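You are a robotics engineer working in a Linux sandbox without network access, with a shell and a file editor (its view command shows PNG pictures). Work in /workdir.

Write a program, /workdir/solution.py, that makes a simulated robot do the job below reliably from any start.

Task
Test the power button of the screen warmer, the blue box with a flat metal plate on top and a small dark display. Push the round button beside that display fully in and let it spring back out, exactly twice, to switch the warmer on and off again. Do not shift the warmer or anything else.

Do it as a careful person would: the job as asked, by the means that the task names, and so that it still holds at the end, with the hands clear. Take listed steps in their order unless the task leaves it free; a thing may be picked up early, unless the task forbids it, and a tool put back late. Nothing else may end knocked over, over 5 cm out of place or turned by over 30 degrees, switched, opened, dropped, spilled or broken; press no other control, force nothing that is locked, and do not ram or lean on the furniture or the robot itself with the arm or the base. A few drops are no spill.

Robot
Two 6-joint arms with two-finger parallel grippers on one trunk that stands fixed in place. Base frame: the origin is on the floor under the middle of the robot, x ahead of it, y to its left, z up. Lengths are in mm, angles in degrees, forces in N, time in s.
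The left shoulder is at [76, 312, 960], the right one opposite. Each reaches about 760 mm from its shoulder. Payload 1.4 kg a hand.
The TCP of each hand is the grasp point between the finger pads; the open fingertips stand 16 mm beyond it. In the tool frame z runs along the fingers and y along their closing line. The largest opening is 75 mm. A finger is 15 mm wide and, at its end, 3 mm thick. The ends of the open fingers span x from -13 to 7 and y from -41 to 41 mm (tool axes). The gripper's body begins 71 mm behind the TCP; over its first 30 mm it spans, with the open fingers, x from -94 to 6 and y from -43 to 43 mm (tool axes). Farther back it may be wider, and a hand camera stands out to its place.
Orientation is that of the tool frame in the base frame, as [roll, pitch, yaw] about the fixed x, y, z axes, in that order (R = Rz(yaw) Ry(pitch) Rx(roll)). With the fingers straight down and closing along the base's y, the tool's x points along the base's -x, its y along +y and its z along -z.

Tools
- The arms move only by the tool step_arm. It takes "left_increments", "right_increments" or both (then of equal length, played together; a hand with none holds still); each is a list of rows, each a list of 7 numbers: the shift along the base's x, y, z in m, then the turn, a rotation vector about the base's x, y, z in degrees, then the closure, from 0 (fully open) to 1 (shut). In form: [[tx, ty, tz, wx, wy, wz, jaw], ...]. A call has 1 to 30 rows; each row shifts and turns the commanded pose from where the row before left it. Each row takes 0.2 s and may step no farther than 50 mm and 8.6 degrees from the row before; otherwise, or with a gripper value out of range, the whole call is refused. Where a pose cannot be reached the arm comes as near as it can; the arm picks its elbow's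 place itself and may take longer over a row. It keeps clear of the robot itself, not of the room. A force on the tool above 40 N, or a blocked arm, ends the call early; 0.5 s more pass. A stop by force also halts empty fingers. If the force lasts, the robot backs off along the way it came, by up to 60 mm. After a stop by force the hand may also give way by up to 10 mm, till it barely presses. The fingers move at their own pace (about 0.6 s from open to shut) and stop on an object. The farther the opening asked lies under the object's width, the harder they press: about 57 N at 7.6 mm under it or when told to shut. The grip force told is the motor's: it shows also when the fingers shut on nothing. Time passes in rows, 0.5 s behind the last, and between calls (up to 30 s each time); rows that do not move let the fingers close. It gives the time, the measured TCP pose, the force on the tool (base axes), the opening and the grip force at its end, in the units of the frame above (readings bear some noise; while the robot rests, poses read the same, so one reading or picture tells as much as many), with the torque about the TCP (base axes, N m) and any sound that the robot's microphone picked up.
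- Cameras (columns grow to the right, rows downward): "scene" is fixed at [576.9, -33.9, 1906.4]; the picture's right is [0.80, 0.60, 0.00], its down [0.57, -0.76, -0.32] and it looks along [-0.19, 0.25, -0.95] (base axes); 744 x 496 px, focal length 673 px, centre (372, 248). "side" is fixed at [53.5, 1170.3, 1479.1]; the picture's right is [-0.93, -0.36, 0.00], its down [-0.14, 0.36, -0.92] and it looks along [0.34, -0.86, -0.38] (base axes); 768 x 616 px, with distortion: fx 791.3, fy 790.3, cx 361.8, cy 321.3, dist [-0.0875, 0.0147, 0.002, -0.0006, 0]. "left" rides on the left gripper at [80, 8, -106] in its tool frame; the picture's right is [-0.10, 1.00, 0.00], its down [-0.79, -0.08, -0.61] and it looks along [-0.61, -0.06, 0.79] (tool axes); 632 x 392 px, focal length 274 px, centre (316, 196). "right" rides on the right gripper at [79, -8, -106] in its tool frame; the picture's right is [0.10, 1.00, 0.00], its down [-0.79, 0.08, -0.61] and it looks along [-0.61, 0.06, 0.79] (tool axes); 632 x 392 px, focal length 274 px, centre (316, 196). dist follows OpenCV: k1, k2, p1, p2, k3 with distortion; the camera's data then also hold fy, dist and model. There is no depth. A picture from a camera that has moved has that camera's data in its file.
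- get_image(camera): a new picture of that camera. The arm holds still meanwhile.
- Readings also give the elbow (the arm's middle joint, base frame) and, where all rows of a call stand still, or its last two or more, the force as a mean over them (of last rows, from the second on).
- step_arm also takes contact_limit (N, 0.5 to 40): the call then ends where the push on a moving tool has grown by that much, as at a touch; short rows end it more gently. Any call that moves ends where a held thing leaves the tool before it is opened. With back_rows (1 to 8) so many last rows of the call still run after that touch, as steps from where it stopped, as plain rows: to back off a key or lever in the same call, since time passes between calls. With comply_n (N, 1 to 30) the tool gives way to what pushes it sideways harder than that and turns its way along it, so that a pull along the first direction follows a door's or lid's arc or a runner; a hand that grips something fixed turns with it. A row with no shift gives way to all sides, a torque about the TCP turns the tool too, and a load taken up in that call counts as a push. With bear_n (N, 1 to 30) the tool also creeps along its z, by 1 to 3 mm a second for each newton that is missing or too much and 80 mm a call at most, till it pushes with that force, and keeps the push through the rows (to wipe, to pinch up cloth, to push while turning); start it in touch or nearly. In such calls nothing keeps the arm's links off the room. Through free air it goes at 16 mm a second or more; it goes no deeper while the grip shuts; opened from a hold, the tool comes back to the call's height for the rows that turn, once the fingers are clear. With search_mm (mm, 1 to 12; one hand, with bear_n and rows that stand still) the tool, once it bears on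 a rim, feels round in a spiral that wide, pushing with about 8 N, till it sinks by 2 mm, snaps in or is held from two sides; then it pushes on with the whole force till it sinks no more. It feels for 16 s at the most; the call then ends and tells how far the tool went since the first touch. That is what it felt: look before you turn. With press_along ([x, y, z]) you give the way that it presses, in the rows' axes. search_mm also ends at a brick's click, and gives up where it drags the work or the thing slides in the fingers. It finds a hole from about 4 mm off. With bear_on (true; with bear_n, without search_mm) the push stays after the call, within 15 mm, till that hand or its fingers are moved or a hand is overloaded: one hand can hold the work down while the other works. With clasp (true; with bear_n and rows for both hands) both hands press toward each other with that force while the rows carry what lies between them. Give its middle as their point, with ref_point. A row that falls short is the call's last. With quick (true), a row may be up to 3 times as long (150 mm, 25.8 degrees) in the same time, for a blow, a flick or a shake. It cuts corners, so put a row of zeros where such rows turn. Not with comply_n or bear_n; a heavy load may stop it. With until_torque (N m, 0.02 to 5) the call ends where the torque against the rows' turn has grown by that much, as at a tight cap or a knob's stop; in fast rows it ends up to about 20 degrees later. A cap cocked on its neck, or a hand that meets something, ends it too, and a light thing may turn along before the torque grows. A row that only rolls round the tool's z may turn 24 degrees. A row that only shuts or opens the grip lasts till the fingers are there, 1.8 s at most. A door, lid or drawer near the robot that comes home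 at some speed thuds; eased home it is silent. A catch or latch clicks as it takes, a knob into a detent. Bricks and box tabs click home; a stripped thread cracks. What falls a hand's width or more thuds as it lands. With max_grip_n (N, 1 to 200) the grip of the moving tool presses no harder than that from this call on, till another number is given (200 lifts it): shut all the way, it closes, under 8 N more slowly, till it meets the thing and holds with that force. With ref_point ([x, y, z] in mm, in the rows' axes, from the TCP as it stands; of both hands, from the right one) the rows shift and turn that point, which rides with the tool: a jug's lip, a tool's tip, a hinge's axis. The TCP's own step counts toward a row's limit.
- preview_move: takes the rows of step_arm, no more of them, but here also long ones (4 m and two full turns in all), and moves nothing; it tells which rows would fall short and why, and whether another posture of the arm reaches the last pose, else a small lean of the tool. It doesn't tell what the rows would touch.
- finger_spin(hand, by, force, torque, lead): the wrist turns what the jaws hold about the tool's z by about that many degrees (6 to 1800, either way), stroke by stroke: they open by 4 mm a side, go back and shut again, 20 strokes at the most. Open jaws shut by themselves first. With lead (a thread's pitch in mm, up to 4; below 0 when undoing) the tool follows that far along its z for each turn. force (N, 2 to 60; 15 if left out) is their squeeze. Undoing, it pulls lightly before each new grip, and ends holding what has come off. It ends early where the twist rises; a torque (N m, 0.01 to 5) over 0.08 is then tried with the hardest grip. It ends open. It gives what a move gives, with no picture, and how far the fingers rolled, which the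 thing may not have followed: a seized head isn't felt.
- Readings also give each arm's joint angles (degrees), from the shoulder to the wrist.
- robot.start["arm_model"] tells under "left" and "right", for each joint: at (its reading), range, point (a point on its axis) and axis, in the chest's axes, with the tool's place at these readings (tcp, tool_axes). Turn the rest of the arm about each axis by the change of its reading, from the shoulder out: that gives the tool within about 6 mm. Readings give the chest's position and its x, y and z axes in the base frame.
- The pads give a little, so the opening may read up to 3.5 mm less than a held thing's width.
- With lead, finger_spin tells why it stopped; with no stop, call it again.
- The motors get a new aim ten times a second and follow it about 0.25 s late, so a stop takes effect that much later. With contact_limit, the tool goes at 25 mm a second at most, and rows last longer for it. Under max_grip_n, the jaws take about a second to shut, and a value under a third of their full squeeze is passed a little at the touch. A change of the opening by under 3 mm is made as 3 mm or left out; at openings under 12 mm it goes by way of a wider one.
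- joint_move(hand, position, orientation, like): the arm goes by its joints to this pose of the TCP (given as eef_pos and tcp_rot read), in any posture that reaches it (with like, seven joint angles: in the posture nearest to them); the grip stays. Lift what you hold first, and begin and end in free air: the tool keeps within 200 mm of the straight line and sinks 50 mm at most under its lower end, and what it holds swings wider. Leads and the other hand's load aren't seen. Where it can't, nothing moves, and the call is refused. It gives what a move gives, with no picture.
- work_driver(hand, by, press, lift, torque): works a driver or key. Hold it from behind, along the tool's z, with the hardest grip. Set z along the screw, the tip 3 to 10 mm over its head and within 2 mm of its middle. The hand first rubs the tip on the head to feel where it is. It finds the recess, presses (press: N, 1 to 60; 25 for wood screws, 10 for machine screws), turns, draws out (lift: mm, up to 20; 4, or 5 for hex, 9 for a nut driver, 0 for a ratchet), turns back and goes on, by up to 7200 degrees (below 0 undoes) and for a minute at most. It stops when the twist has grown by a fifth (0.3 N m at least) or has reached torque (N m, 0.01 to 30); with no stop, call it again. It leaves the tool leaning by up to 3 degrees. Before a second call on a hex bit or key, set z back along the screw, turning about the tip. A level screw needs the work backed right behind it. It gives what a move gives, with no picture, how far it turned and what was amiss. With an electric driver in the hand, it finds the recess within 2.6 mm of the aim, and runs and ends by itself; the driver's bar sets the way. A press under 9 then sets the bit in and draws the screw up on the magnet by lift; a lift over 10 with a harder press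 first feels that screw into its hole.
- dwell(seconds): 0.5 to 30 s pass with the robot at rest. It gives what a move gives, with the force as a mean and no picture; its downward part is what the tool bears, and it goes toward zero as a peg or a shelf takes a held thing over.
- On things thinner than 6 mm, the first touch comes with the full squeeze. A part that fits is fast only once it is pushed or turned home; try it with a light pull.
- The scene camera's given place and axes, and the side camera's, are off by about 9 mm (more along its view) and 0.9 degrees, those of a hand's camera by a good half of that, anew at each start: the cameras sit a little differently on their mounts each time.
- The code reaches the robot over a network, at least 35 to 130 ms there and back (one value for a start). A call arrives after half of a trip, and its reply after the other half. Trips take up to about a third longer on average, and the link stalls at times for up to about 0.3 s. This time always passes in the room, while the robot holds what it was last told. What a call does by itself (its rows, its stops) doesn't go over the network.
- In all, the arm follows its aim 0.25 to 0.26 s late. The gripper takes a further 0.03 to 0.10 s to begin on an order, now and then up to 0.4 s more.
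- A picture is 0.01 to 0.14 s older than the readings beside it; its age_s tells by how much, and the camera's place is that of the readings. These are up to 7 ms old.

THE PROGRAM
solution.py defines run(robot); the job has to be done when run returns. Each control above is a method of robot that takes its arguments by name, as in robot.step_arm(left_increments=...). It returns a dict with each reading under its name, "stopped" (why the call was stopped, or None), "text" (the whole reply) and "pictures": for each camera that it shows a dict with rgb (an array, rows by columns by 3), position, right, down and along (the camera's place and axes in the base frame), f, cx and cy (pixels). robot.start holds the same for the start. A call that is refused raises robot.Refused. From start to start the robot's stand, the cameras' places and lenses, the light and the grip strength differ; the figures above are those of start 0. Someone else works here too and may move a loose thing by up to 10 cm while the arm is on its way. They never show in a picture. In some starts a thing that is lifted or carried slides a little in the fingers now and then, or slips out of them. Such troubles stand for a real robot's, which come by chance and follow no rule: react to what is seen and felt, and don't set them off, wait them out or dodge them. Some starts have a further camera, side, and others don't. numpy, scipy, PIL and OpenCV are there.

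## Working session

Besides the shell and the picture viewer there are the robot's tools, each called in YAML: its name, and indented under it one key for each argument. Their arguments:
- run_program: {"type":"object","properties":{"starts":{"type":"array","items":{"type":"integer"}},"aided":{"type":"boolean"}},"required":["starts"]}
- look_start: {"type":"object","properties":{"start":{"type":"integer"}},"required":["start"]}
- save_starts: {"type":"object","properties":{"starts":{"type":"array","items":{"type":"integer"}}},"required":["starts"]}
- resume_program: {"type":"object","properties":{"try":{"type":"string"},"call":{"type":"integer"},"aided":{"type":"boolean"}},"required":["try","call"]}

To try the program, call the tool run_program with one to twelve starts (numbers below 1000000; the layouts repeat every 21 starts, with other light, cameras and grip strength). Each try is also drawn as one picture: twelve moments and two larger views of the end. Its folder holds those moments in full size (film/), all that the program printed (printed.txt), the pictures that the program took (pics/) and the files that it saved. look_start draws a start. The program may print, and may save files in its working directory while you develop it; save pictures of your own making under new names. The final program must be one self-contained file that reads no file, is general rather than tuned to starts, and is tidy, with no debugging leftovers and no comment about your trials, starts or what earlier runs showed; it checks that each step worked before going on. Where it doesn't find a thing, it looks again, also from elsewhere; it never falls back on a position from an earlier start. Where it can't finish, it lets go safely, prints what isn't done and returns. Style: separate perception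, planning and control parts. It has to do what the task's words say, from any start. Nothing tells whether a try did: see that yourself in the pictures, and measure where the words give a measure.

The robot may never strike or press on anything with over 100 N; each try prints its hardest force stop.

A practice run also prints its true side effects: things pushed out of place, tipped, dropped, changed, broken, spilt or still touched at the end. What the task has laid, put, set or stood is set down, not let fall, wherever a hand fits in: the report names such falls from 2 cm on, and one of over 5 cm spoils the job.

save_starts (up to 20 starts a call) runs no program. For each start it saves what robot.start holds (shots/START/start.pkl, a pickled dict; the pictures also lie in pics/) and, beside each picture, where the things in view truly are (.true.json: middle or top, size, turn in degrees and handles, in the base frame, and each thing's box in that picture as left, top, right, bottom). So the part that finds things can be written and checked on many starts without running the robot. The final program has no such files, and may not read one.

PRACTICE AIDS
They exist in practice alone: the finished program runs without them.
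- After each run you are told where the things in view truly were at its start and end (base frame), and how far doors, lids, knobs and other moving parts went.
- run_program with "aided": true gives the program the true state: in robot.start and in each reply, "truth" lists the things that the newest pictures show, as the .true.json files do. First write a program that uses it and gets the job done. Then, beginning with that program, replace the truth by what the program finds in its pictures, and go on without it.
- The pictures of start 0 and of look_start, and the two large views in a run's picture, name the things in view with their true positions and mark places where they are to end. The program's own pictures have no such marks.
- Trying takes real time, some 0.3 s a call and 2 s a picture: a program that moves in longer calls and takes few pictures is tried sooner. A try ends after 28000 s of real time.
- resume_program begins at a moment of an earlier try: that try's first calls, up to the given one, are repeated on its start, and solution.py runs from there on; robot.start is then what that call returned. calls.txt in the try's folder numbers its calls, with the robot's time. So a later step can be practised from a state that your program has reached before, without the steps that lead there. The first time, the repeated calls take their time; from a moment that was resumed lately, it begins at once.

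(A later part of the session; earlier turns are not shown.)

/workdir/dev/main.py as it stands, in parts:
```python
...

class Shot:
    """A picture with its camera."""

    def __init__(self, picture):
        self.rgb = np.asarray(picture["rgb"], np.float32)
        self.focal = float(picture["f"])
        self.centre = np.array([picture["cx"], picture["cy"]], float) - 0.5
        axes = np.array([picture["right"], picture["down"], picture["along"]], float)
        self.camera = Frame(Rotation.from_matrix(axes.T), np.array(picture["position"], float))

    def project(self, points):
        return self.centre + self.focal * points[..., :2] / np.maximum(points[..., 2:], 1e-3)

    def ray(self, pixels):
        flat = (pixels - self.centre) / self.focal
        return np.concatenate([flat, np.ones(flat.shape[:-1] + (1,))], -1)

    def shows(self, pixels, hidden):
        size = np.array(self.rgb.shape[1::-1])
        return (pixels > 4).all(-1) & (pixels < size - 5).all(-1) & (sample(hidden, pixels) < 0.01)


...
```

```bash
cd /workdir && cat dev/wrap.py && cat dev/marg.py && cat dev/summ.py && ls runs dev
```

```text
# ---- dev wrapper
import pickle as _pk
_run = run
class _Spy:
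    def __init__(s, robot):
        s.r=robot; s.start=robot.start; s.Refused=robot.Refused; s.log=[]; s.last=robot.start; s.cmd=np.zeros(3)
    def step_arm(s, **k):
        r=s.r.step_arm(**k); s.last=r; s.cmd=s.cmd+np.array(k['left_increments'])[:,:3].sum(0)*1000; return r
    def preview_move(s, **k): return s.r.preview_move(**k)
    def get_image(s, **k):
        r=s.r.get_image(**k)
        s.log.append(dict(tag='',cam='left',pic=r['pictures']['left'],truth=r.get('truth'),reading={a:b for a,b in s.last.items() if a not in('pictures','truth')},rtruth=s.last.get('truth'),cmd=s.cmd.copy()))
        return r
def run(robot):
    global sight_panel
    import io, sys, inspect
    np.set_printoptions(suppress=True,precision=1,linewidth=200)
    spy=_Spy(robot); inner=sight_panel; lines=[]
    def traced(shot,finger,expected=None):
        v=inner(shot,finger,expected); e=spy.log[-1]
        tag=[f.function for f in inspect.stack()[1:3] if f.function!='look'][0]; e['tag']=tag
        b=[t for t in (e['truth'] or []) if t['name']=='button']; b=b[0] if b else {}
        rd=e['reading']
        lines.append(f"{len(spy.log)-1:2d} {tag:11s} cmd {spy.cmd} "+(f"tip {v.tip} trav {v.travel:5.2f} lit {int(v.lit)} W {v.panel.origin}" if v else 'NOT SEEN')+f" F {rd['left_force']} now {b.get('now')} {b.get('centre')} q {rd['left_joint angles'][3]} {'CLICK' if 'heard' in rd['text'] else ''}")
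        if len(lines)==1: lines.insert(0,f'finger {finger.point}')
        return v
    sight_panel=traced
    try: _run(spy)
    finally:
        sight_panel=inner
        open('trace.txt','w').write('\n'.join(lines)+'\n'); _pk.dump(spy.log,open('log.pkl','wb'))
"""offline replay: margins of the fit on logged pictures, optionally degraded"""
import sys, pickle, glob, types, numpy as np, cv2
from multiprocessing import Pool
src=open('dev/main.py').read().replace("    complete = all(","    STAT.append((np.bincount(kinds[agreeing],minlength=7),np.bincount(kinds[visible],minlength=7)))\n    complete = all(").replace("    return agreeing.sum(), frame, travel","    OK.append(STAT[-1])\n    return agreeing.sum(), frame, travel")
m=types.ModuleType('m'); sys.modules['m']=m; m.STAT=[]; m.OK=[]; exec(src,m.__dict__)
def tool(r): return m.Frame(m.Rotation.from_euler('xyz',r['left_tcp_rot'],degrees=True),np.array(r['left_eef_pos'],float))
def degrade(p,blur,noise,gain,rng):
    im=p['rgb'].astype(np.float32)
    if blur: im=cv2.GaussianBlur(im,(0,0),blur)
    im=im*np.array(gain,np.float32)+rng.normal(0,noise,im.shape)
    return dict(p,rgb=np.clip(im,0,255).astype(np.uint8))
def one(a):
    f,deg=a; rng=np.random.default_rng(0)
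    log=pickle.load(open(f,'rb')); S=lambda e:m.Shot(degrade(e['pic'],*deg,rng))
    fg=m.find_fingertip(S(log[0]),S(log[1]),tool(log[1]['reading']))
    if fg is None: return f,None,[]
    prev=None; out=[]
    for i,e in enumerate(log[2:],2):
        if not e['tag']: continue
        m.OK.clear(); v=m.sight_panel(S(e),fg,prev)
        b=[x for x in e['truth'] or [] if x['name']=='button']
        if v: prev=v.panel; st=max(m.OK,key=lambda s:s[0].sum())
        out.append((i,e['tag'],v and dict(tip=v.tip,tr=v.travel,lit=v.lit,ag=st[0],vis=st[1]),b[0]['now'] if b else None))
    return f,fg.point,out
if __name__=='__main__':
    np.set_printoptions(suppress=True,precision=2,linewidth=200)
    files=sorted(sum((glob.glob(g) for g in sys.argv[2:]),[]))
    base=None
    for deg in [(0,0,(1,1,1))]+eval(sys.argv[1]):
        with Pool(8) as p: res=p.map(one,[(f,deg) for f in files])
        base=base or res
        print('==',deg,'finger fails',[r[0] for r in res if r[1] is None],'finger shift',max([np.linalg.norm(r[1]-b[1]) for r,b in zip(res,base) if r[1] is not None]+[0]).round(2))
        for tag in ('find_warmer','come_near','line_up','push','release'):
            A=[(r[0],x,y) for r,b in zip(res,base) for x,y in zip(r[2],b[2]) if x[1]==tag]
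            G=[(f,x,y) for f,x,y in A if x[2]]
            if not G: print('  ',tag,'none'); continue
            te=[x[2]['tr']-x[3] for f,x,y in G if x[3] is not None] or [0]
            B=[(x,y) for f,x,y in G if y[2]]
            print(f'   {tag:11s} n {len(A)} miss {len(A)-len(G)} min agree',np.min([x[2]['ag'] for f,x,y in G],0),'support %.2f'%min(x[2]['ag'].sum()/x[2]['vis'].sum() for f,x,y in G),'trav err %.2f..%.2f'%(min(te),max(te)),'tip dev',np.max([abs(x[2]['tip']-y[2]['tip']) for x,y in B],0),'lit flips',sum(x[2]['lit']!=y[2]['lit'] for x,y in B),[(f[5:-8],x[0]) for f,x,y in A if not x[2]][:4])
import sys,re,glob,os,pickle,numpy as np
for d in sys.argv[1:]:
    L=open(d+'/trace.txt').read().split('\n')
    rows=[]
    for l in L[1:]:
        m=re.match(r'\s*(\d+) (\w+)\s+cmd \[(.*?)\] tip \[(.*?)\] trav\s+(\S+) lit (\d) W \[(.*?)\] F \[(.*?)\] now (\S+) .* q (\S+) ?(\w*)',l)
        if m: rows.append(dict(i=int(m[1]),tag=m[2],cmd=np.array(m[3].split(),float),tip=np.array(m[4].split(),float),tr=float(m[5]),lit=int(m[6]),W=np.array(m[7].split(),float),now=m[9],q=m[10],ck=m[11]))
    out=[];cur=[]
    for k,r in enumerate(rows):
        if r['tag']=='push':
            if not cur: st=rows[k-1]
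            cur.append(r)
        elif cur:
            e=cur[-1]; lead=e['cmd'][0]-st['cmd'][0]-(e['tip'][0]-st['tip'][0])
            seq=' '.join((c['now'] if c['now']!='None' else f"{c['tr']-st['tr']:.1f}")+('*' if c['ck'] else '') for c in cur if c['tr']-st['tr']>0.12 or c['ck'])
            off=max(np.hypot(c['tip'][1],c['tip'][2]+2.4) for c in cur if c['tip'][0]>e['tip'][0]-1.5)
            out.append(f"[{seq}] tr {e['tr']-st['tr']:.2f} x {e['tip'][0]} lead {lead:.1f} off {off:.1f} dW {e['W'][0]-st['W'][0]:.1f} rel {r['tr']:.2f}"); cur=[]
    zmin=min(r['tip'][2] for r in rows)
    print(os.path.basename(d),L[0][7:],'n',len(rows),'miss',sum('NOT SEEN' in l for l in L),'q',rows[-2]['q'],'zmin',zmin,'|',' | '.join(out))
dev:
ba.py
base.py
casts.py
crop.py
exp1.py
exp2.py
ft.py
kin.py
main.py
marg.py
off.py
perc.py
reach.py
reach2.py
sheet.py
slowrel.py
summ.py
t1.py
t2.py
t3.py
tr.py
wrap.py

runs:
003_start0
004_start0
004_start3
005_start0
006_start0
007_start0
008_start0
008_start1
008_start2
009_start1
009_start3
009_start4
010_start10
010_start12
010_start13
010_start15
010_start22
010_start31
010_start6
010_start7
```

```bash
cd /workdir && cat dev/casts.py; cat dev/sheet.py; python - <<'E'
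import pickle,glob,numpy as np
np.set_printoptions(suppress=True,precision=2,linewidth=200)
for f in sorted(glob.glob('runs/0[01][089]_*/log.pkl')):
    log=pickle.load(open(f,'rb'))
    out=[]
    for i in (1,2,3,5,9,len(log)-1):
        im=log[i]['pic']['rgb'].astype(float).reshape(-1,3)+1
        ok=(im.max(1)<250)&(im.min(1)>30)
        out.append(np.median(im[ok]/im[ok][:,1:2],0)[[0,2]])
    print(f[5:-8],*out)
E
```

```text
import numpy as np, json
from PIL import Image
W=Image.new('RGB',(316*6,196*7))
for s in range(40):
    im=Image.open(f'shots/{s}/pics/000_left.png').convert('RGB'); W.paste(im.resize((316,196)),(316*(s%6),196*(s//6)))
W.save('pics/a.png')
import sys, pickle, numpy as np
from PIL import Image, ImageDraw
log=pickle.load(open(sys.argv[1],'rb'))
idx=eval(sys.argv[2]) if len(sys.argv)>2 else range(len(log))
L=[(i,log[i]) for i in idx if log[i]['cam'] in('left','right')]
c=3; W=Image.new('RGB',(632*c,392*((len(L)+c-1)//c)))
for j,(i,e) in enumerate(L):
    im=Image.fromarray(e['pic']['rgb']).rotate(180); ImageDraw.Draw(im).text((5,5),f"{i} {e['tag']}",fill=(255,0,0))
    W.paste(im,(632*(j%c),392*(j//c)))
W.save('pics/a.png')
008_start0 [1.02 0.95] [1.02 0.95] [1.02 0.94] [1.02 0.95] [1.02 0.95] [1.02 0.95]
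008_start1 [1.04 0.91] [1.04 0.91] [1.04 0.9 ] [1.04 0.91] [1.04 0.91] [1.04 0.91]
008_start2 [1.03 0.94] [1.03 0.94] [1.03 0.92] [1.03 0.94] [1.03 0.93] [1.03 0.93]
009_start1 [1.04 0.91] [1.04 0.91] [1.04 0.9 ] [1.04 0.91] [1.04 0.91] [1.04 0.91]
009_start3 [1.02 0.94] [1.03 0.94] [1.03 0.93] [1.03 0.94] [1.03 0.94] [1.03 0.94]
009_start4 [1.05 0.95] [1.05 0.95] [1.06 0.95] [1.06 0.95] [1.06 0.95] [1.06 0.95]
010_start10 [1.01 0.93] [1.01 0.93] [1.01 0.93] [1.01 0.94] [1.01 0.93] [1.01 0.94]
010_start12 [1.03 0.94] [1.04 0.94] [1.04 0.93] [1.04 0.94] [1.04 0.93] [1.04 0.94]
010_start13 [0.99 0.97] [0.99 0.97] [0.99 0.96] [0.99 0.97] [0.99 0.97] [0.99 0.97]
010_start15 [0.98 0.97] [0.98 0.97] [0.98 0.96] [0.98 0.97] [0.98 0.97] [0.98 0.97]
010_start22 [0.98 0.95] [0.98 0.95] [0.98 0.95] [0.98 0.96] [0.98 0.95] [0.98 0.96]
010_start31 [0.99 0.93] [0.99 0.93] [1.   0.93] [1.   0.93] [1.   0.93] [1.   0.93]
010_start6 [0.99 0.96] [0.99 0.96] [0.99 0.95] [0.99 0.96] [0.99 0.95] [0.99 0.96]
010_start7 [1.01 0.92] [1.01 0.92] [1.01 0.92] [1.01 0.93] [1.01 0.93] [1.01 0.93]
```

```bash
cd /workdir && python - <<'E'
import pickle,glob,numpy as np
from PIL import Image
fs=sorted(glob.glob('runs/010_*/log.pkl'))[:4]
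rows=[]
for f in fs:
    log=pickle.load(open(f,'rb'))
    rows.append(np.hstack([log[i]['pic']['rgb'] for i in (2,4,11)]))
im=Image.fromarray(np.vstack(rows)); im=im.resize((im.width*3//4,im.height*3//4)); im.save('pics/a.png'); print(im.size)
E
```

```text
(1422, 1176)
```

View /workdir/pics/a.png

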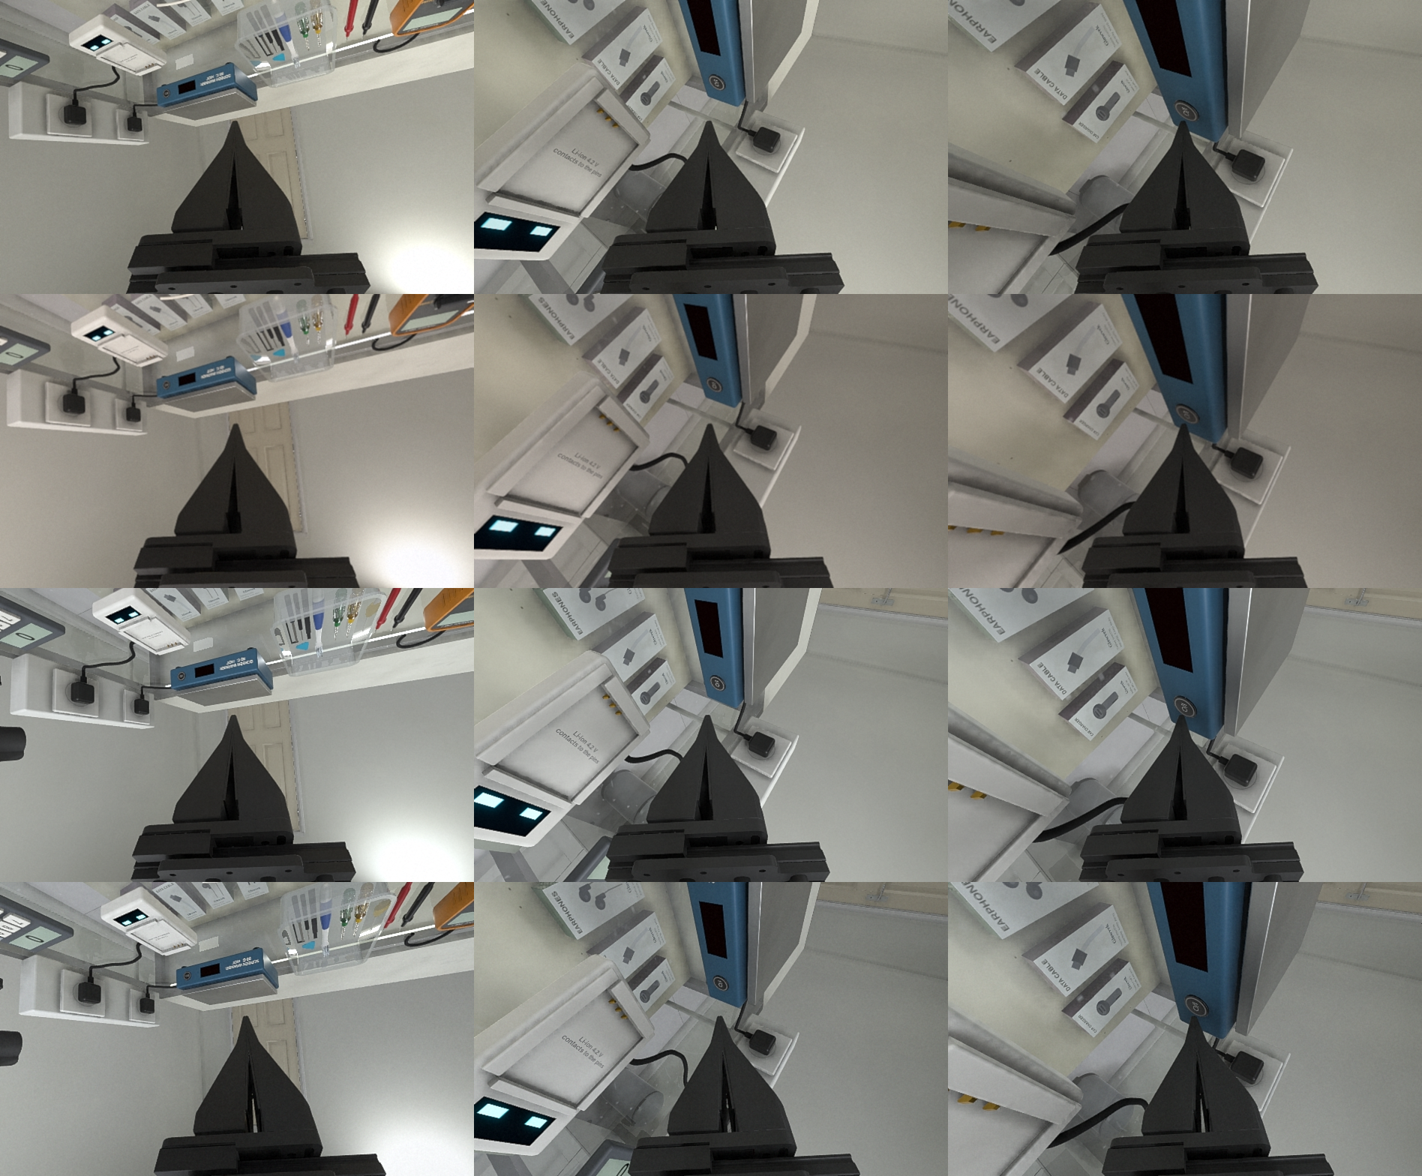

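```bash
cd /workdir && python - <<'E'
s=open('dev/main.py').read()
s=s.replace('''class Shot:
    """A picture with its camera."""

    def __init__(self, picture):
        self.rgb = np.asarray(picture["rgb"], np.float32)
''','''def white_balanced(rgb):
    """The picture without its colour cast, taking the room's most common colour for grey."""
    pixels = rgb[::4, ::4].reshape(-1, 3) + 1
    return rgb / np.median(pixels / pixels[:, 1:2], axis=0)


class Shot:
    """A picture with its camera."""

    def __init__(self, picture):
        self.rgb = white_balanced(np.asarray(picture["rgb"], np.float32))
''')
open('dev/main.py','w').write(s)
E
timeout 560 python dev/marg.py '[(0,2,(1.2,1,0.8)),(0,2,(0.85,1,1.2)),(0.8,4,(0.6,0.6,0.6)),(0.5,3,(1.5,1.5,1.5))]' 'runs/010_*/log.pkl' 'runs/009_*/log.pkl'
```

```text
== (0, 0, (1, 1, 1)) finger fails [] finger shift 0.0
   find_warmer n 11 miss 0 min agree [14 14 10 10 47 11 32] support 0.97 trav err -0.79..-0.15 tip dev [0. 0. 0.] lit flips 0 []
   come_near   n 22 miss 0 min agree [10 11 10  0 23 12 36] support 1.00 trav err -0.30..-0.01 tip dev [0. 0. 0.] lit flips 0 []
   line_up     n 145 miss 0 min agree [ 6  7 10  0 20  5 32] support 0.97 trav err -0.18..0.09 tip dev [0. 0. 0.] lit flips 0 []
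   push        n 191 miss 0 min agree [10 10 10  0 17  2 27] support 0.90 trav err -0.22..0.16 tip dev [0. 0. 0.] lit flips 0 []
   release     n 76 miss 0 min agree [ 7  8 10  0 17  4 28] support 0.90 trav err -0.19..0.05 tip dev [0. 0. 0.] lit flips 0 []
== (0, 2, (1.2, 1, 0.8)) finger fails [] finger shift 0.06
   find_warmer n 11 miss 0 min agree [14 14 10 10 46  9 31] support 0.97 trav err -0.70..0.17 tip dev [10.65  2.01  2.88] lit flips 0 []
   come_near   n 22 miss 0 min agree [10 11 10  0 23 10 36] support 0.96 trav err -0.30..0.04 tip dev [2.28 0.36 1.21] lit flips 0 []
   line_up     n 145 miss 0 min agree [ 6  7 10  0 17  4 32] support 0.90 trav err -0.18..0.14 tip dev [0.44 0.49 0.32] lit flips 0 []
   push        n 191 miss 0 min agree [10 10 10  0 15  1 27] support 0.87 trav err -0.16..0.19 tip dev [0.59 1.29 0.62] lit flips 0 []
   release     n 76 miss 0 min agree [ 7  8 10  0 15  3 28] support 0.87 trav err -0.22..0.21 tip dev [0.57 0.76 0.43] lit flips 0 []
== (0, 2, (0.85, 1, 1.2)) finger fails [] finger shift 0.04
   find_warmer n 11 miss 0 min agree [14 14 10 10 46 12 31] support 0.97 trav err -0.57..0.10 tip dev [6.53 1.54 1.99] lit flips 0 []
   come_near   n 22 miss 0 min agree [10 11 10  0 23 10 36] support 0.96 trav err -0.29..0.00 tip dev [1.9  0.39 1.08] lit flips 0 []
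   line_up     n 145 miss 0 min agree [ 6  7 10  0 17  4 32] support 0.90 trav err -0.18..0.13 tip dev [0.46 0.43 0.41] lit flips 0 []
   push        n 191 miss 0 min agree [10 10 10  0 16  1 27] support 0.86 trav err -0.19..0.20 tip dev [0.48 1.47 0.69] lit flips 0 []
   release     n 76 miss 0 min agree [ 7  8 10  0 14  3 28] support 0.86 trav err -0.21..0.17 tip dev [0.7  0.67 0.45] lit flips 0 []
== (0.8, 4, (0.6, 0.6, 0.6)) finger fails [] finger shift 0.37
   find_warmer n 11 miss 1 min agree [14 14  9 10 29  7 20] support 0.76 trav err -0.80..1.59 tip dev [17.99  7.44 23.76] lit flips 0 [('010_start12', 2)]
   come_near   n 22 miss 0 min agree [10 11 10  0 12  4 21] support 0.73 trav err -0.39..0.37 tip dev [7.53 1.92 5.92] lit flips 0 []
   line_up     n 145 miss 0 min agree [ 6  7  9  0  7  2 25] support 0.74 trav err -0.28..0.61 tip dev [2.54 1.38 1.69] lit flips 0 []
   push        n 191 miss 4 min agree [10 10  9  0  7  0 17] support 0.71 trav err -0.26..0.59 tip dev [1.13 1.48 0.95] lit flips 0 [('009_start1', 44), ('009_start4', 19), ('009_start4', 23), ('009_start4', 47)]
   release     n 76 miss 1 min agree [ 7  8 10  0  8  0 18] support 0.74 trav err -0.16..0.60 tip dev [1.36 1.45 1.27] lit flips 0 [('009_start4', 51)]
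== (0.5, 3, (1.5, 1.5, 1.5)) finger fails [] finger shift 0.13
   find_warmer n 11 miss 0 min agree [14 14 10 10 46 11 31] support 0.97 trav err -0.68..0.13 tip dev [9.14 1.86 4.  ] lit flips 0 []
   come_near   n 22 miss 0 min agree [10 11 10  0 23 10 36] support 0.96 trav err -0.32..0.02 tip dev [2.39 0.51 1.63] lit flips 0 []
   line_up     n 145 miss 0 min agree [ 6  7 10  0 17  4 32] support 0.90 trav err -0.15..0.14 tip dev [0.47 0.39 0.3 ] lit flips 0 []
   push        n 191 miss 0 min agree [10 10 10  0 15  2 27] support 0.87 trav err -0.16..0.20 tip dev [0.47 1.31 0.66] lit flips 0 []
   release     n 76 miss 0 min agree [ 7  8 10  0 14  0 27] support 0.87 trav err -0.17..0.21 tip dev [0.51 0.69 0.41] lit flips 0 []
```

```bash
cd /workdir && cat dev/main.py dev/wrap.py > solution.py && python -c "import solution"
```

```text
(no output)
```

run_program:
  starts: [9,5,22,14,21,1]
  aided: true

```text
start 9: the program ran to its end; ended at 47 s after 54 calls; force stops 0; side effects: none; picture: runs/011_start9/film.png
truly, at the start (base frame, mm): button middle [670.0, 82.0, 928.0], slid to -0.0 (shut 0.0, open 2.0); red lead plug middle [352.0, 419.0, 904.0], turned -125.0 degrees; pot lid middle [425.0, 405.0, 961.0], turned -90.0 degrees; phone battery middle [415.0, 488.0, 902.0], turned -102.0 degrees; yellow pot middle [425.0, 405.0, 931.0], turned -90.0 degrees; times key middle [409.0, -71.0, 915.0], slid to -0.0 (shut 0.0, open 2.0); minus key middle [385.0, -71.0, 915.0], slid to -0.0 (shut 0.0, open 2.0); divide key middle [433.0, -71.0, 915.0], slid to -0.0 (shut 0.0, open 2.0); plus key middle [361.0, -71.0, 915.0], slid to -0.0 (shut 0.0, open 2.0); 6 key middle [409.0, -47.0, 915.0], slid to -0.0 (shut 0.0, open 2.0);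 3 key middle [385.0, -47.0, 915.0], slid to -0.0 (shut 0.0, open 2.0); 9 key middle [433.0, -47.0, 915.0], slid to -0.0 (shut 0.0, open 2.0); equals key middle [361.0, -47.0, 915.0], slid to -0.0 (shut 0.0, open 2.0); calculator middle [415.0, -35.0, 907.0], turned -90.0 degrees; tweezer arm middle [413.0, 626.0, 904.0], turned to -0.0 degrees (shut 0.0, open 4.0); curved tweezers middle [419.0, 630.0, 905.0], turned 88.0 degrees
truly, at the end (base frame, mm): button middle [670.0, 82.0, 928.0], slid to -0.0 (shut 0.0, open 2.0); charger pins middle [570.0, 140.0, 922.0], slid to -0.0 (shut 0.0, open 3.0); battery charger middle [530.0, 130.0, 913.0], turned -90.0 degrees; battery charger cord middle [582.0, -8.0, 906.0]; times key middle [409.0, -71.0, 915.0], slid to -0.0 (shut 0.0, open 2.0); minus key middle [385.0, -71.0, 915.0], slid to -0.0 (shut 0.0, open 2.0); divide key middle [433.0, -71.0, 915.0], slid to -0.0 (shut 0.0, open 2.0); plus key middle [361.0, -71.0, 915.0], slid to -0.0 (shut 0.0, open 2.0); 7 key middle [433.0, 1.0, 915.0], slid to -0.0 (shut 0.0, open 2.0); cracked screen middle [400.0, 200.0, 902.0], turned -10.0 degrees; screen warmer middle [740.0, 150.0, 932.0], turned -90.0 degrees; 4 key middle [409.0, 1.0, 915.0], slid to -0.0 (shut 0.0, open 2.0); 8 key middle [433.0, -23.0, 915.0], slid to -0.0 (shut 0.0, open 2.0); 6 key middle [409.0, -47.0, 915.0], slid to -0.0 (shut 0.0, open 2.0); 3 key middle [385.0, -47.0, 915.0], slid to -0.0 (shut 0.0, open 2.0); 9 key middle [433.0, -47.0, 915.0], slid to -0.0 (shut 0.0, open 2.0)
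truly, parts that move: button slides from 0 (shut) to 2 (open) mm: -0 at the start, -0 to 1 on the way, -0 at the end; times key slides from 0 (shut) to 2 (open) mm: -0 at the start, -0 to -0 on the way, -0 at the end; minus key slides from 0 (shut) to 2 (open) mm: -0 at the start, -0 to -0 on the way, -0 at the end; divide key slides from 0 (shut) to 2 (open) mm: -0 at the start, -0 to -0 on the way, -0 at the end; plus key slides from 0 (shut) to 2 (open) mm: -0 at the start, -0 to -0 on the way, -0 at the end; 6 key slides from 0 (shut) to 2 (open) mm: -0 at the start, -0 to -0 on the way, -0 at the end; 3 key slides from 0 (shut) to 2 (open) mm: -0 at the start, -0 to -0 on the way, -0 at the end; 9 key slides from 0 (shut) to 2 (open) mm: -0 at the start, -0 to -0 on the way, -0 at the end
Done: the warmer was switched on and off again.

start 5: the program ran to its end; ended at 48 s after 54 calls; force stops 0; side effects: none; picture: runs/011_start5/film.png
truly, at the start (base frame, mm): button middle [670.0, 32.0, 928.0], slid to -0.0 (shut 0.0, open 2.0); red lead plug middle [352.0, 369.0, 904.0], turned -125.0 degrees; 6 key middle [409.0, -97.0, 915.0], slid to -0.0 (shut 0.0, open 2.0); 3 key middle [385.0, -97.0, 915.0], slid to -0.0 (shut 0.0, open 2.0); 9 key middle [433.0, -97.0, 915.0], slid to -0.0 (shut 0.0, open 2.0); equals key middle [361.0, -97.0, 915.0], slid to -0.0 (shut 0.0, open 2.0); calculator middle [415.0, -85.0, 907.0], turned -90.0 degrees; phone battery middle [415.0, 438.0, 902.0], turned -102.0 degrees; 5 key middle [409.0, -73.0, 915.0], slid to -0.0 (shut 0.0, open 2.0); 2 key middle [385.0, -73.0, 915.0], slid to -0.0 (shut 0.0, open 2.0); pot lid middle [425.0, 355.0, 961.0], turned -90.0 degrees; 8 key middle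 [433.0, -73.0, 915.0], slid to -0.0 (shut 0.0, open 2.0); 0 key middle [361.0, -73.0, 915.0], slid to -0.0 (shut 0.0, open 2.0); yellow pot middle [425.0, 355.0, 931.0], turned -90.0 degrees; tweezer arm middle [413.0, 576.0, 904.0], turned to -0.0 degrees (shut 0.0, open 4.0); battery charger plug middle [580.0, -156.0, 958.0], turned -180.0 degrees
truly, at the end (base frame, mm): button middle [670.0, 32.0, 928.0], slid to -0.0 (shut 0.0, open 2.0); charger pins middle [570.0, 90.0, 922.0], slid to -0.0 (shut 0.0, open 3.0); battery charger middle [530.0, 80.0, 913.0], turned -90.0 degrees; 6 key middle [409.0, -97.0, 915.0], slid to -0.0 (shut 0.0, open 2.0); 3 key middle [385.0, -97.0, 915.0], slid to -0.0 (shut 0.0, open 2.0); 9 key middle [433.0, -97.0, 915.0], slid to -0.0 (shut 0.0, open 2.0); equals key middle [361.0, -97.0, 915.0], slid to -0.0 (shut 0.0, open 2.0); calculator middle [415.0, -85.0, 907.0], turned -90.0 degrees; cracked screen middle [400.0, 150.0, 902.0], turned -10.0 degrees; 5 key middle [409.0, -73.0, 915.0], slid to -0.0 (shut 0.0, open 2.0); 2 key middle [385.0, -73.0, 915.0], slid to -0.0 (shut 0.0, open 2.0); battery charger cord middle [582.0, -58.0, 906.0]; 8 key middle [433.0, -73.0, 915.0], slid to -0.0 (shut 0.0, open 2.0); 0 key middle [361.0, -73.0, 915.0], slid to -0.0 (shut 0.0, open 2.0); screen warmer middle [740.0, 100.0, 932.0], turned -90.0 degrees; 7 key middle [433.0, -49.0, 915.0], slid to -0.0 (shut 0.0, open 2.0)
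truly, parts that move: button slides from 0 (shut) to 2 (open) mm: -0 at the start, -0 to 1 on the way, -0 at the end; 6 key slides from 0 (shut) to 2 (open) mm: -0 at the start, -0 to -0 on the way, -0 at the end; 3 key slides from 0 (shut) to 2 (open) mm: -0 at the start, -0 to -0 on the way, -0 at the end; 9 key slides from 0 (shut) to 2 (open) mm: -0 at the start, -0 to -0 on the way, -0 at the end; equals key slides from 0 (shut) to 2 (open) mm: -0 at the start, -0 to -0 on the way, -0 at the end; 5 key slides from 0 (shut) to 2 (open) mm: -0 at the start, -0 to -0 on the way, -0 at the end; 2 key slides from 0 (shut) to 2 (open) mm: -0 at the start, -0 to -0 on the way, -0 at the end; 8 key slides from 0 (shut) to 2 (open) mm: -0 at the start, -0 to -0 on the way, -0 at the end
Done: the warmer was switched on and off again.

start 22: the program ran to its end; ended at 44 s after 56 calls; force stops 0; side effects: none; picture: runs/011_start22/film.png
truly, at the start (base frame, mm): button middle [670.0, -18.0, 928.0], slid to -0.0 (shut 0.0, open 2.0); tweezer arm middle [413.0, 526.0, 904.0], turned to -0.0 degrees (shut 0.0, open 4.0); curved tweezers middle [419.0, 530.0, 905.0], turned 88.0 degrees; red lead plug middle [352.0, 319.0, 904.0], turned -125.0 degrees; phone battery middle [415.0, 388.0, 902.0], turned -102.0 degrees; minus key middle [385.0, -171.0, 915.0], slid to -0.0 (shut 0.0, open 2.0); plus key middle [361.0, -171.0, 915.0], slid to -0.0 (shut 0.0, open 2.0); times key middle [409.0, -171.0, 915.0], slid to -0.0 (shut 0.0, open 2.0); divide key middle [433.0, -171.0, 915.0], slid to -0.0 (shut 0.0, open 2.0); phone screen middle [353.0, 639.0, 902.0], turned -150.0 degrees; pot lid middle [425.0, 305.0, 961.0], turned -90.0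 degrees; 3 key middle [385.0, -147.0, 915.0], slid to -0.0 (shut 0.0, open 2.0); equals key middle [361.0, -147.0, 915.0], slid to -0.0 (shut 0.0, open 2.0); 6 key middle [409.0, -147.0, 915.0], slid to -0.0 (shut 0.0, open 2.0); 9 key middle [433.0, -147.0, 915.0], slid to -0.0 (shut 0.0, open 2.0); yellow pot middle [425.0, 305.0, 931.0], turned -90.0 degrees
truly, at the end (base frame, mm): button middle [670.0, -18.0, 928.0], slid to -0.0 (shut 0.0, open 2.0); charger pins middle [570.0, 40.0, 922.0], slid to -0.0 (shut 0.0, open 3.0); battery charger middle [530.0, 30.0, 913.0], turned -90.0 degrees; cracked screen middle [400.0, 100.0, 902.0], turned -10.0 degrees; battery charger cord middle [582.0, -108.0, 906.0]; screen warmer middle [740.0, 50.0, 932.0], turned -90.0 degrees; minus key middle [385.0, -171.0, 915.0], slid to -0.0 (shut 0.0, open 2.0); plus key middle [361.0, -171.0, 915.0], slid to -0.0 (shut 0.0, open 2.0); times key middle [409.0, -171.0, 915.0], slid to -0.0 (shut 0.0, open 2.0); 7 key middle [433.0, -99.0, 915.0], slid to -0.0 (shut 0.0, open 2.0); divide key middle [433.0, -171.0, 915.0], slid to -0.0 (shut 0.0, open 2.0); flex cable tail middle [387.0, 141.0, 906.0], turned to 13.7 degrees (shut 0.0, open 150.0); needle file middle [632.0, 221.0, 904.0], turned -90.0 degrees; 4 key middle [409.0, -99.0, 915.0], slid to -0.0 (shut 0.0, open 2.0); solder pick middle [633.0, 231.0, 904.0], turned -90.0 degrees; 8 key middle [433.0, -123.0, 915.0], slid to -0.0 (shut 0.0, open 2.0)
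truly, parts that move: button slides from 0 (shut) to 2 (open) mm: -0 at the start, -0 to 1 on the way, -0 at the end; tweezer arm turns from 0 (shut) to 4 (open) degrees: -0 at the start, -0 to -0 on the way, -0 at the end; minus key slides from 0 (shut) to 2 (open) mm: -0 at the start, -0 to -0 on the way, -0 at the end; plus key slides from 0 (shut) to 2 (open) mm: -0 at the start, -0 to -0 on the way, -0 at the end; times key slides from 0 (shut) to 2 (open) mm: -0 at the start, -0 to -0 on the way, -0 at the end; divide key slides from 0 (shut) to 2 (open) mm: -0 at the start, -0 to -0 on the way, -0 at the end; 3 key slides from 0 (shut) to 2 (open) mm: -0 at the start, -0 to -0 on the way, -0 at the end; equals key slides from 0 (shut) to 2 (open) mm: -0 at the start, -0 to -0 on the way, -0 at the end
Done: the warmer was switched on and off again.

start 14: the program ran to its end; ended at 44 s after 50 calls; force stops 0; side effects: none; picture: runs/011_start14/film.png
truly, at the start (base frame, mm): button middle [670.0, 32.0, 928.0], slid to -0.0 (shut 0.0, open 2.0); times key middle [409.0, -121.0, 915.0], slid to -0.0 (shut 0.0, open 2.0); minus key middle [385.0, -121.0, 915.0], slid to -0.0 (shut 0.0, open 2.0); divide key middle [433.0, -121.0, 915.0], slid to -0.0 (shut 0.0, open 2.0); plus key middle [361.0, -121.0, 915.0], slid to -0.0 (shut 0.0, open 2.0); red lead plug middle [352.0, 369.0, 904.0], turned -125.0 degrees; 6 key middle [409.0, -97.0, 915.0], slid to -0.0 (shut 0.0, open 2.0); 3 key middle [385.0, -97.0, 915.0], slid to -0.0 (shut 0.0, open 2.0); 9 key middle [433.0, -97.0, 915.0], slid to -0.0 (shut 0.0, open 2.0); equals key middle [361.0, -97.0, 915.0], slid to -0.0 (shut 0.0, open 2.0); calculator middle [415.0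, -85.0, 907.0], turned -90.0 degrees; phone battery middle [415.0, 438.0, 902.0], turned -102.0 degrees; pot lid middle [425.0, 355.0, 961.0], turned -90.0 degrees; 5 key middle [409.0, -73.0, 915.0], slid to -0.0 (shut 0.0, open 2.0); 2 key middle [385.0, -73.0, 915.0], slid to -0.0 (shut 0.0, open 2.0); 8 key middle [433.0, -73.0, 915.0], slid to -0.0 (shut 0.0, open 2.0)
truly, at the end (base frame, mm): button middle [670.0, 32.0, 928.0], slid to -0.0 (shut 0.0, open 2.0); charger pins middle [570.0, 90.0, 922.0], slid to -0.0 (shut 0.0, open 3.0); battery charger middle [530.0, 80.0, 913.0], turned -90.0 degrees; times key middle [409.0, -121.0, 915.0], slid to -0.0 (shut 0.0, open 2.0); minus key middle [385.0, -121.0, 915.0], slid to -0.0 (shut 0.0, open 2.0); divide key middle [433.0, -121.0, 915.0], slid to -0.0 (shut 0.0, open 2.0); plus key middle [361.0, -121.0, 915.0], slid to -0.0 (shut 0.0, open 2.0); 6 key middle [409.0, -97.0, 915.0], slid to -0.0 (shut 0.0, open 2.0); 3 key middle [385.0, -97.0, 915.0], slid to -0.0 (shut 0.0, open 2.0); 9 key middle [433.0, -97.0, 915.0], slid to -0.0 (shut 0.0, open 2.0); equals key middle [361.0, -97.0, 915.0], slid to -0.0 (shut 0.0, open 2.0); calculator middle [415.0, -85.0, 907.0], turned -90.0 degrees; battery charger cord middle [582.0, -58.0, 906.0]; 5 key middle [409.0, -73.0, 915.0], slid to -0.0 (shut 0.0, open 2.0); 2 key middle [385.0, -73.0, 915.0], slid to -0.0 (shut 0.0, open 2.0); 8 key middle [433.0, -73.0, 915.0], slid to -0.0 (shut 0.0, open 2.0)
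truly, parts that move: button slides from 0 (shut) to 2 (open) mm: -0 at the start, -0 to 1 on the way, -0 at the end; times key slides from 0 (shut) to 2 (open) mm: -0 at the start, -0 to -0 on the way, -0 at the end; minus key slides from 0 (shut) to 2 (open) mm: -0 at the start, -0 to -0 on the way, -0 at the end; divide key slides from 0 (shut) to 2 (open) mm: -0 at the start, -0 to -0 on the way, -0 at the end; plus key slides from 0 (shut) to 2 (open) mm: -0 at the start, -0 to -0 on the way, -0 at the end; 6 key slides from 0 (shut) to 2 (open) mm: -0 at the start, -0 to -0 on the way, -0 at the end; 3 key slides from 0 (shut) to 2 (open) mm: -0 at the start, -0 to -0 on the way, -0 at the end; 9 key slides from 0 (shut) to 2 (open) mm: -0 at the start, -0 to -0 on the way, -0 at the end
Done: the warmer was switched on and off again.

start 21: the program ran to its end; ended at 44 s after 54 calls; force stops 0; side effects: none; picture: runs/011_start21/film.png
truly, at the start (base frame, mm): button middle [670.0, 82.0, 928.0], slid to -0.0 (shut 0.0, open 2.0); red lead plug middle [352.0, 419.0, 904.0], turned -125.0 degrees; pot lid middle [425.0, 405.0, 961.0], turned -90.0 degrees; phone battery middle [415.0, 488.0, 902.0], turned -102.0 degrees; yellow pot middle [425.0, 405.0, 931.0], turned -90.0 degrees; times key middle [409.0, -71.0, 915.0], slid to -0.0 (shut 0.0, open 2.0); minus key middle [385.0, -71.0, 915.0], slid to -0.0 (shut 0.0, open 2.0); divide key middle [433.0, -71.0, 915.0], slid to -0.0 (shut 0.0, open 2.0); plus key middle [361.0, -71.0, 915.0], slid to -0.0 (shut 0.0, open 2.0); 6 key middle [409.0, -47.0, 915.0], slid to -0.0 (shut 0.0, open 2.0); 3 key middle [385.0, -47.0, 915.0], slid to -0.0 (shut 0.0, open 2.0);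 9 key middle [433.0, -47.0, 915.0], slid to -0.0 (shut 0.0, open 2.0); equals key middle [361.0, -47.0, 915.0], slid to -0.0 (shut 0.0, open 2.0); calculator middle [415.0, -35.0, 907.0], turned -90.0 degrees; tweezer arm middle [413.0, 626.0, 904.0], turned to -0.0 degrees (shut 0.0, open 4.0); curved tweezers middle [419.0, 630.0, 905.0], turned 88.0 degrees
truly, at the end (base frame, mm): button middle [670.0, 82.0, 928.0], slid to -0.0 (shut 0.0, open 2.0); charger pins middle [570.0, 140.0, 922.0], slid to -0.0 (shut 0.0, open 3.0); battery charger middle [530.0, 130.0, 913.0], turned -90.0 degrees; battery charger cord middle [582.0, -8.0, 906.0]; screen warmer middle [740.0, 150.0, 932.0], turned -90.0 degrees; times key middle [409.0, -71.0, 915.0], slid to -0.0 (shut 0.0, open 2.0); minus key middle [385.0, -71.0, 915.0], slid to -0.0 (shut 0.0, open 2.0); divide key middle [433.0, -71.0, 915.0], slid to -0.0 (shut 0.0, open 2.0); plus key middle [361.0, -71.0, 915.0], slid to -0.0 (shut 0.0, open 2.0); cracked screen middle [400.0, 200.0, 902.0], turned -10.0 degrees; 7 key middle [433.0, 1.0, 915.0], slid to -0.0 (shut 0.0, open 2.0); flex cable tail middle [387.0, 241.0, 906.0], turned to 13.7 degrees (shut 0.0, open 150.0); 6 key middle [409.0, -47.0, 915.0], slid to -0.0 (shut 0.0, open 2.0); 3 key middle [385.0, -47.0, 915.0], slid to -0.0 (shut 0.0, open 2.0); 4 key middle [409.0, 1.0, 915.0], slid to -0.0 (shut 0.0, open 2.0); 9 key middle [433.0, -47.0, 915.0], slid to -0.0 (shut 0.0, open 2.0)
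truly, parts that move: button slides from 0 (shut) to 2 (open) mm: -0 at the start, -0 to 1 on the way, -0 at the end; times key slides from 0 (shut) to 2 (open) mm: -0 at the start, -0 to -0 on the way, -0 at the end; minus key slides from 0 (shut) to 2 (open) mm: -0 at the start, -0 to -0 on the way, -0 at the end; divide key slides from 0 (shut) to 2 (open) mm: -0 at the start, -0 to -0 on the way, -0 at the end; plus key slides from 0 (shut) to 2 (open) mm: -0 at the start, -0 to -0 on the way, -0 at the end; 6 key slides from 0 (shut) to 2 (open) mm: -0 at the start, -0 to -0 on the way, -0 at the end; 3 key slides from 0 (shut) to 2 (open) mm: -0 at the start, -0 to -0 on the way, -0 at the end; 9 key slides from 0 (shut) to 2 (open) mm: -0 at the start, -0 to -0 on the way, -0 at the end
Done: the warmer was switched on and off again.

start 1: the program ran to its end; ended at 48 s after 57 calls; force stops 0; side effects: none; picture: runs/011_start1/film.png
truly, at the start (base frame, mm): button middle [670.0, -18.0, 928.0], slid to -0.0 (shut 0.0, open 2.0); tweezer arm middle [413.0, 526.0, 904.0], turned to -0.0 degrees (shut 0.0, open 4.0); curved tweezers middle [419.0, 530.0, 905.0], turned 88.0 degrees; red lead plug middle [352.0, 319.0, 904.0], turned -125.0 degrees; phone battery middle [415.0, 388.0, 902.0], turned -102.0 degrees; minus key middle [385.0, -171.0, 915.0], slid to -0.0 (shut 0.0, open 2.0); plus key middle [361.0, -171.0, 915.0], slid to -0.0 (shut 0.0, open 2.0); times key middle [409.0, -171.0, 915.0], slid to -0.0 (shut 0.0, open 2.0); divide key middle [433.0, -171.0, 915.0], slid to -0.0 (shut 0.0, open 2.0); phone screen middle [353.0, 639.0, 902.0], turned -150.0 degrees; pot lid middle [425.0, 305.0, 961.0], turned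 -90.0 degrees; 3 key middle [385.0, -147.0, 915.0], slid to -0.0 (shut 0.0, open 2.0); equals key middle [361.0, -147.0, 915.0], slid to -0.0 (shut 0.0, open 2.0); 6 key middle [409.0, -147.0, 915.0], slid to -0.0 (shut 0.0, open 2.0); 9 key middle [433.0, -147.0, 915.0], slid to -0.0 (shut 0.0, open 2.0); yellow pot middle [425.0, 305.0, 931.0], turned -90.0 degrees
truly, at the end (base frame, mm): button middle [670.0, -18.0, 928.0], slid to -0.0 (shut 0.0, open 2.0); charger pins middle [570.0, 40.0, 922.0], slid to -0.0 (shut 0.0, open 3.0); battery charger middle [530.0, 30.0, 913.0], turned -90.0 degrees; cracked screen middle [400.0, 100.0, 902.0], turned -10.0 degrees; battery charger cord middle [582.0, -108.0, 906.0]; minus key middle [385.0, -171.0, 915.0], slid to -0.0 (shut 0.0, open 2.0); plus key middle [361.0, -171.0, 915.0], slid to -0.0 (shut 0.0, open 2.0); screen warmer middle [740.0, 50.0, 932.0], turned -90.0 degrees; 7 key middle [433.0, -99.0, 915.0], slid to -0.0 (shut 0.0, open 2.0); times key middle [409.0, -171.0, 915.0], slid to -0.0 (shut 0.0, open 2.0); flex cable tail middle [387.0, 141.0, 906.0], turned to 13.7 degrees (shut 0.0, open 150.0); needle file middle [632.0, 221.0, 904.0], turned -90.0 degrees; divide key middle [433.0, -171.0, 915.0], slid to -0.0 (shut 0.0, open 2.0); 4 key middle [409.0, -99.0, 915.0], slid to -0.0 (shut 0.0, open 2.0); solder pick middle [633.0, 231.0, 904.0], turned -90.0 degrees; spare battery middle [420.0, 200.0, 902.0], turned -82.0 degrees
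truly, parts that move: button slides from 0 (shut) to 2 (open) mm: -0 at the start, -0 to 1 on the way, -0 at the end; tweezer arm turns from 0 (shut) to 4 (open) degrees: -0 at the start, -0 to -0 on the way, -0 at the end; minus key slides from 0 (shut) to 2 (open) mm: -0 at the start, -0 to -0 on the way, -0 at the end; plus key slides from 0 (shut) to 2 (open) mm: -0 at the start, -0 to -0 on the way, -0 at the end; times key slides from 0 (shut) to 2 (open) mm: -0 at the start, -0 to -0 on the way, -0 at the end; divide key slides from 0 (shut) to 2 (open) mm: -0 at the start, -0 to -0 on the way, -0 at the end; 3 key slides from 0 (shut) to 2 (open) mm: -0 at the start, -0 to -0 on the way, -0 at the end; equals key slides from 0 (shut) to 2 (open) mm: -0 at the start, -0 to -0 on the way, -0 at the end
Done: the warmer was switched on and off again.
```

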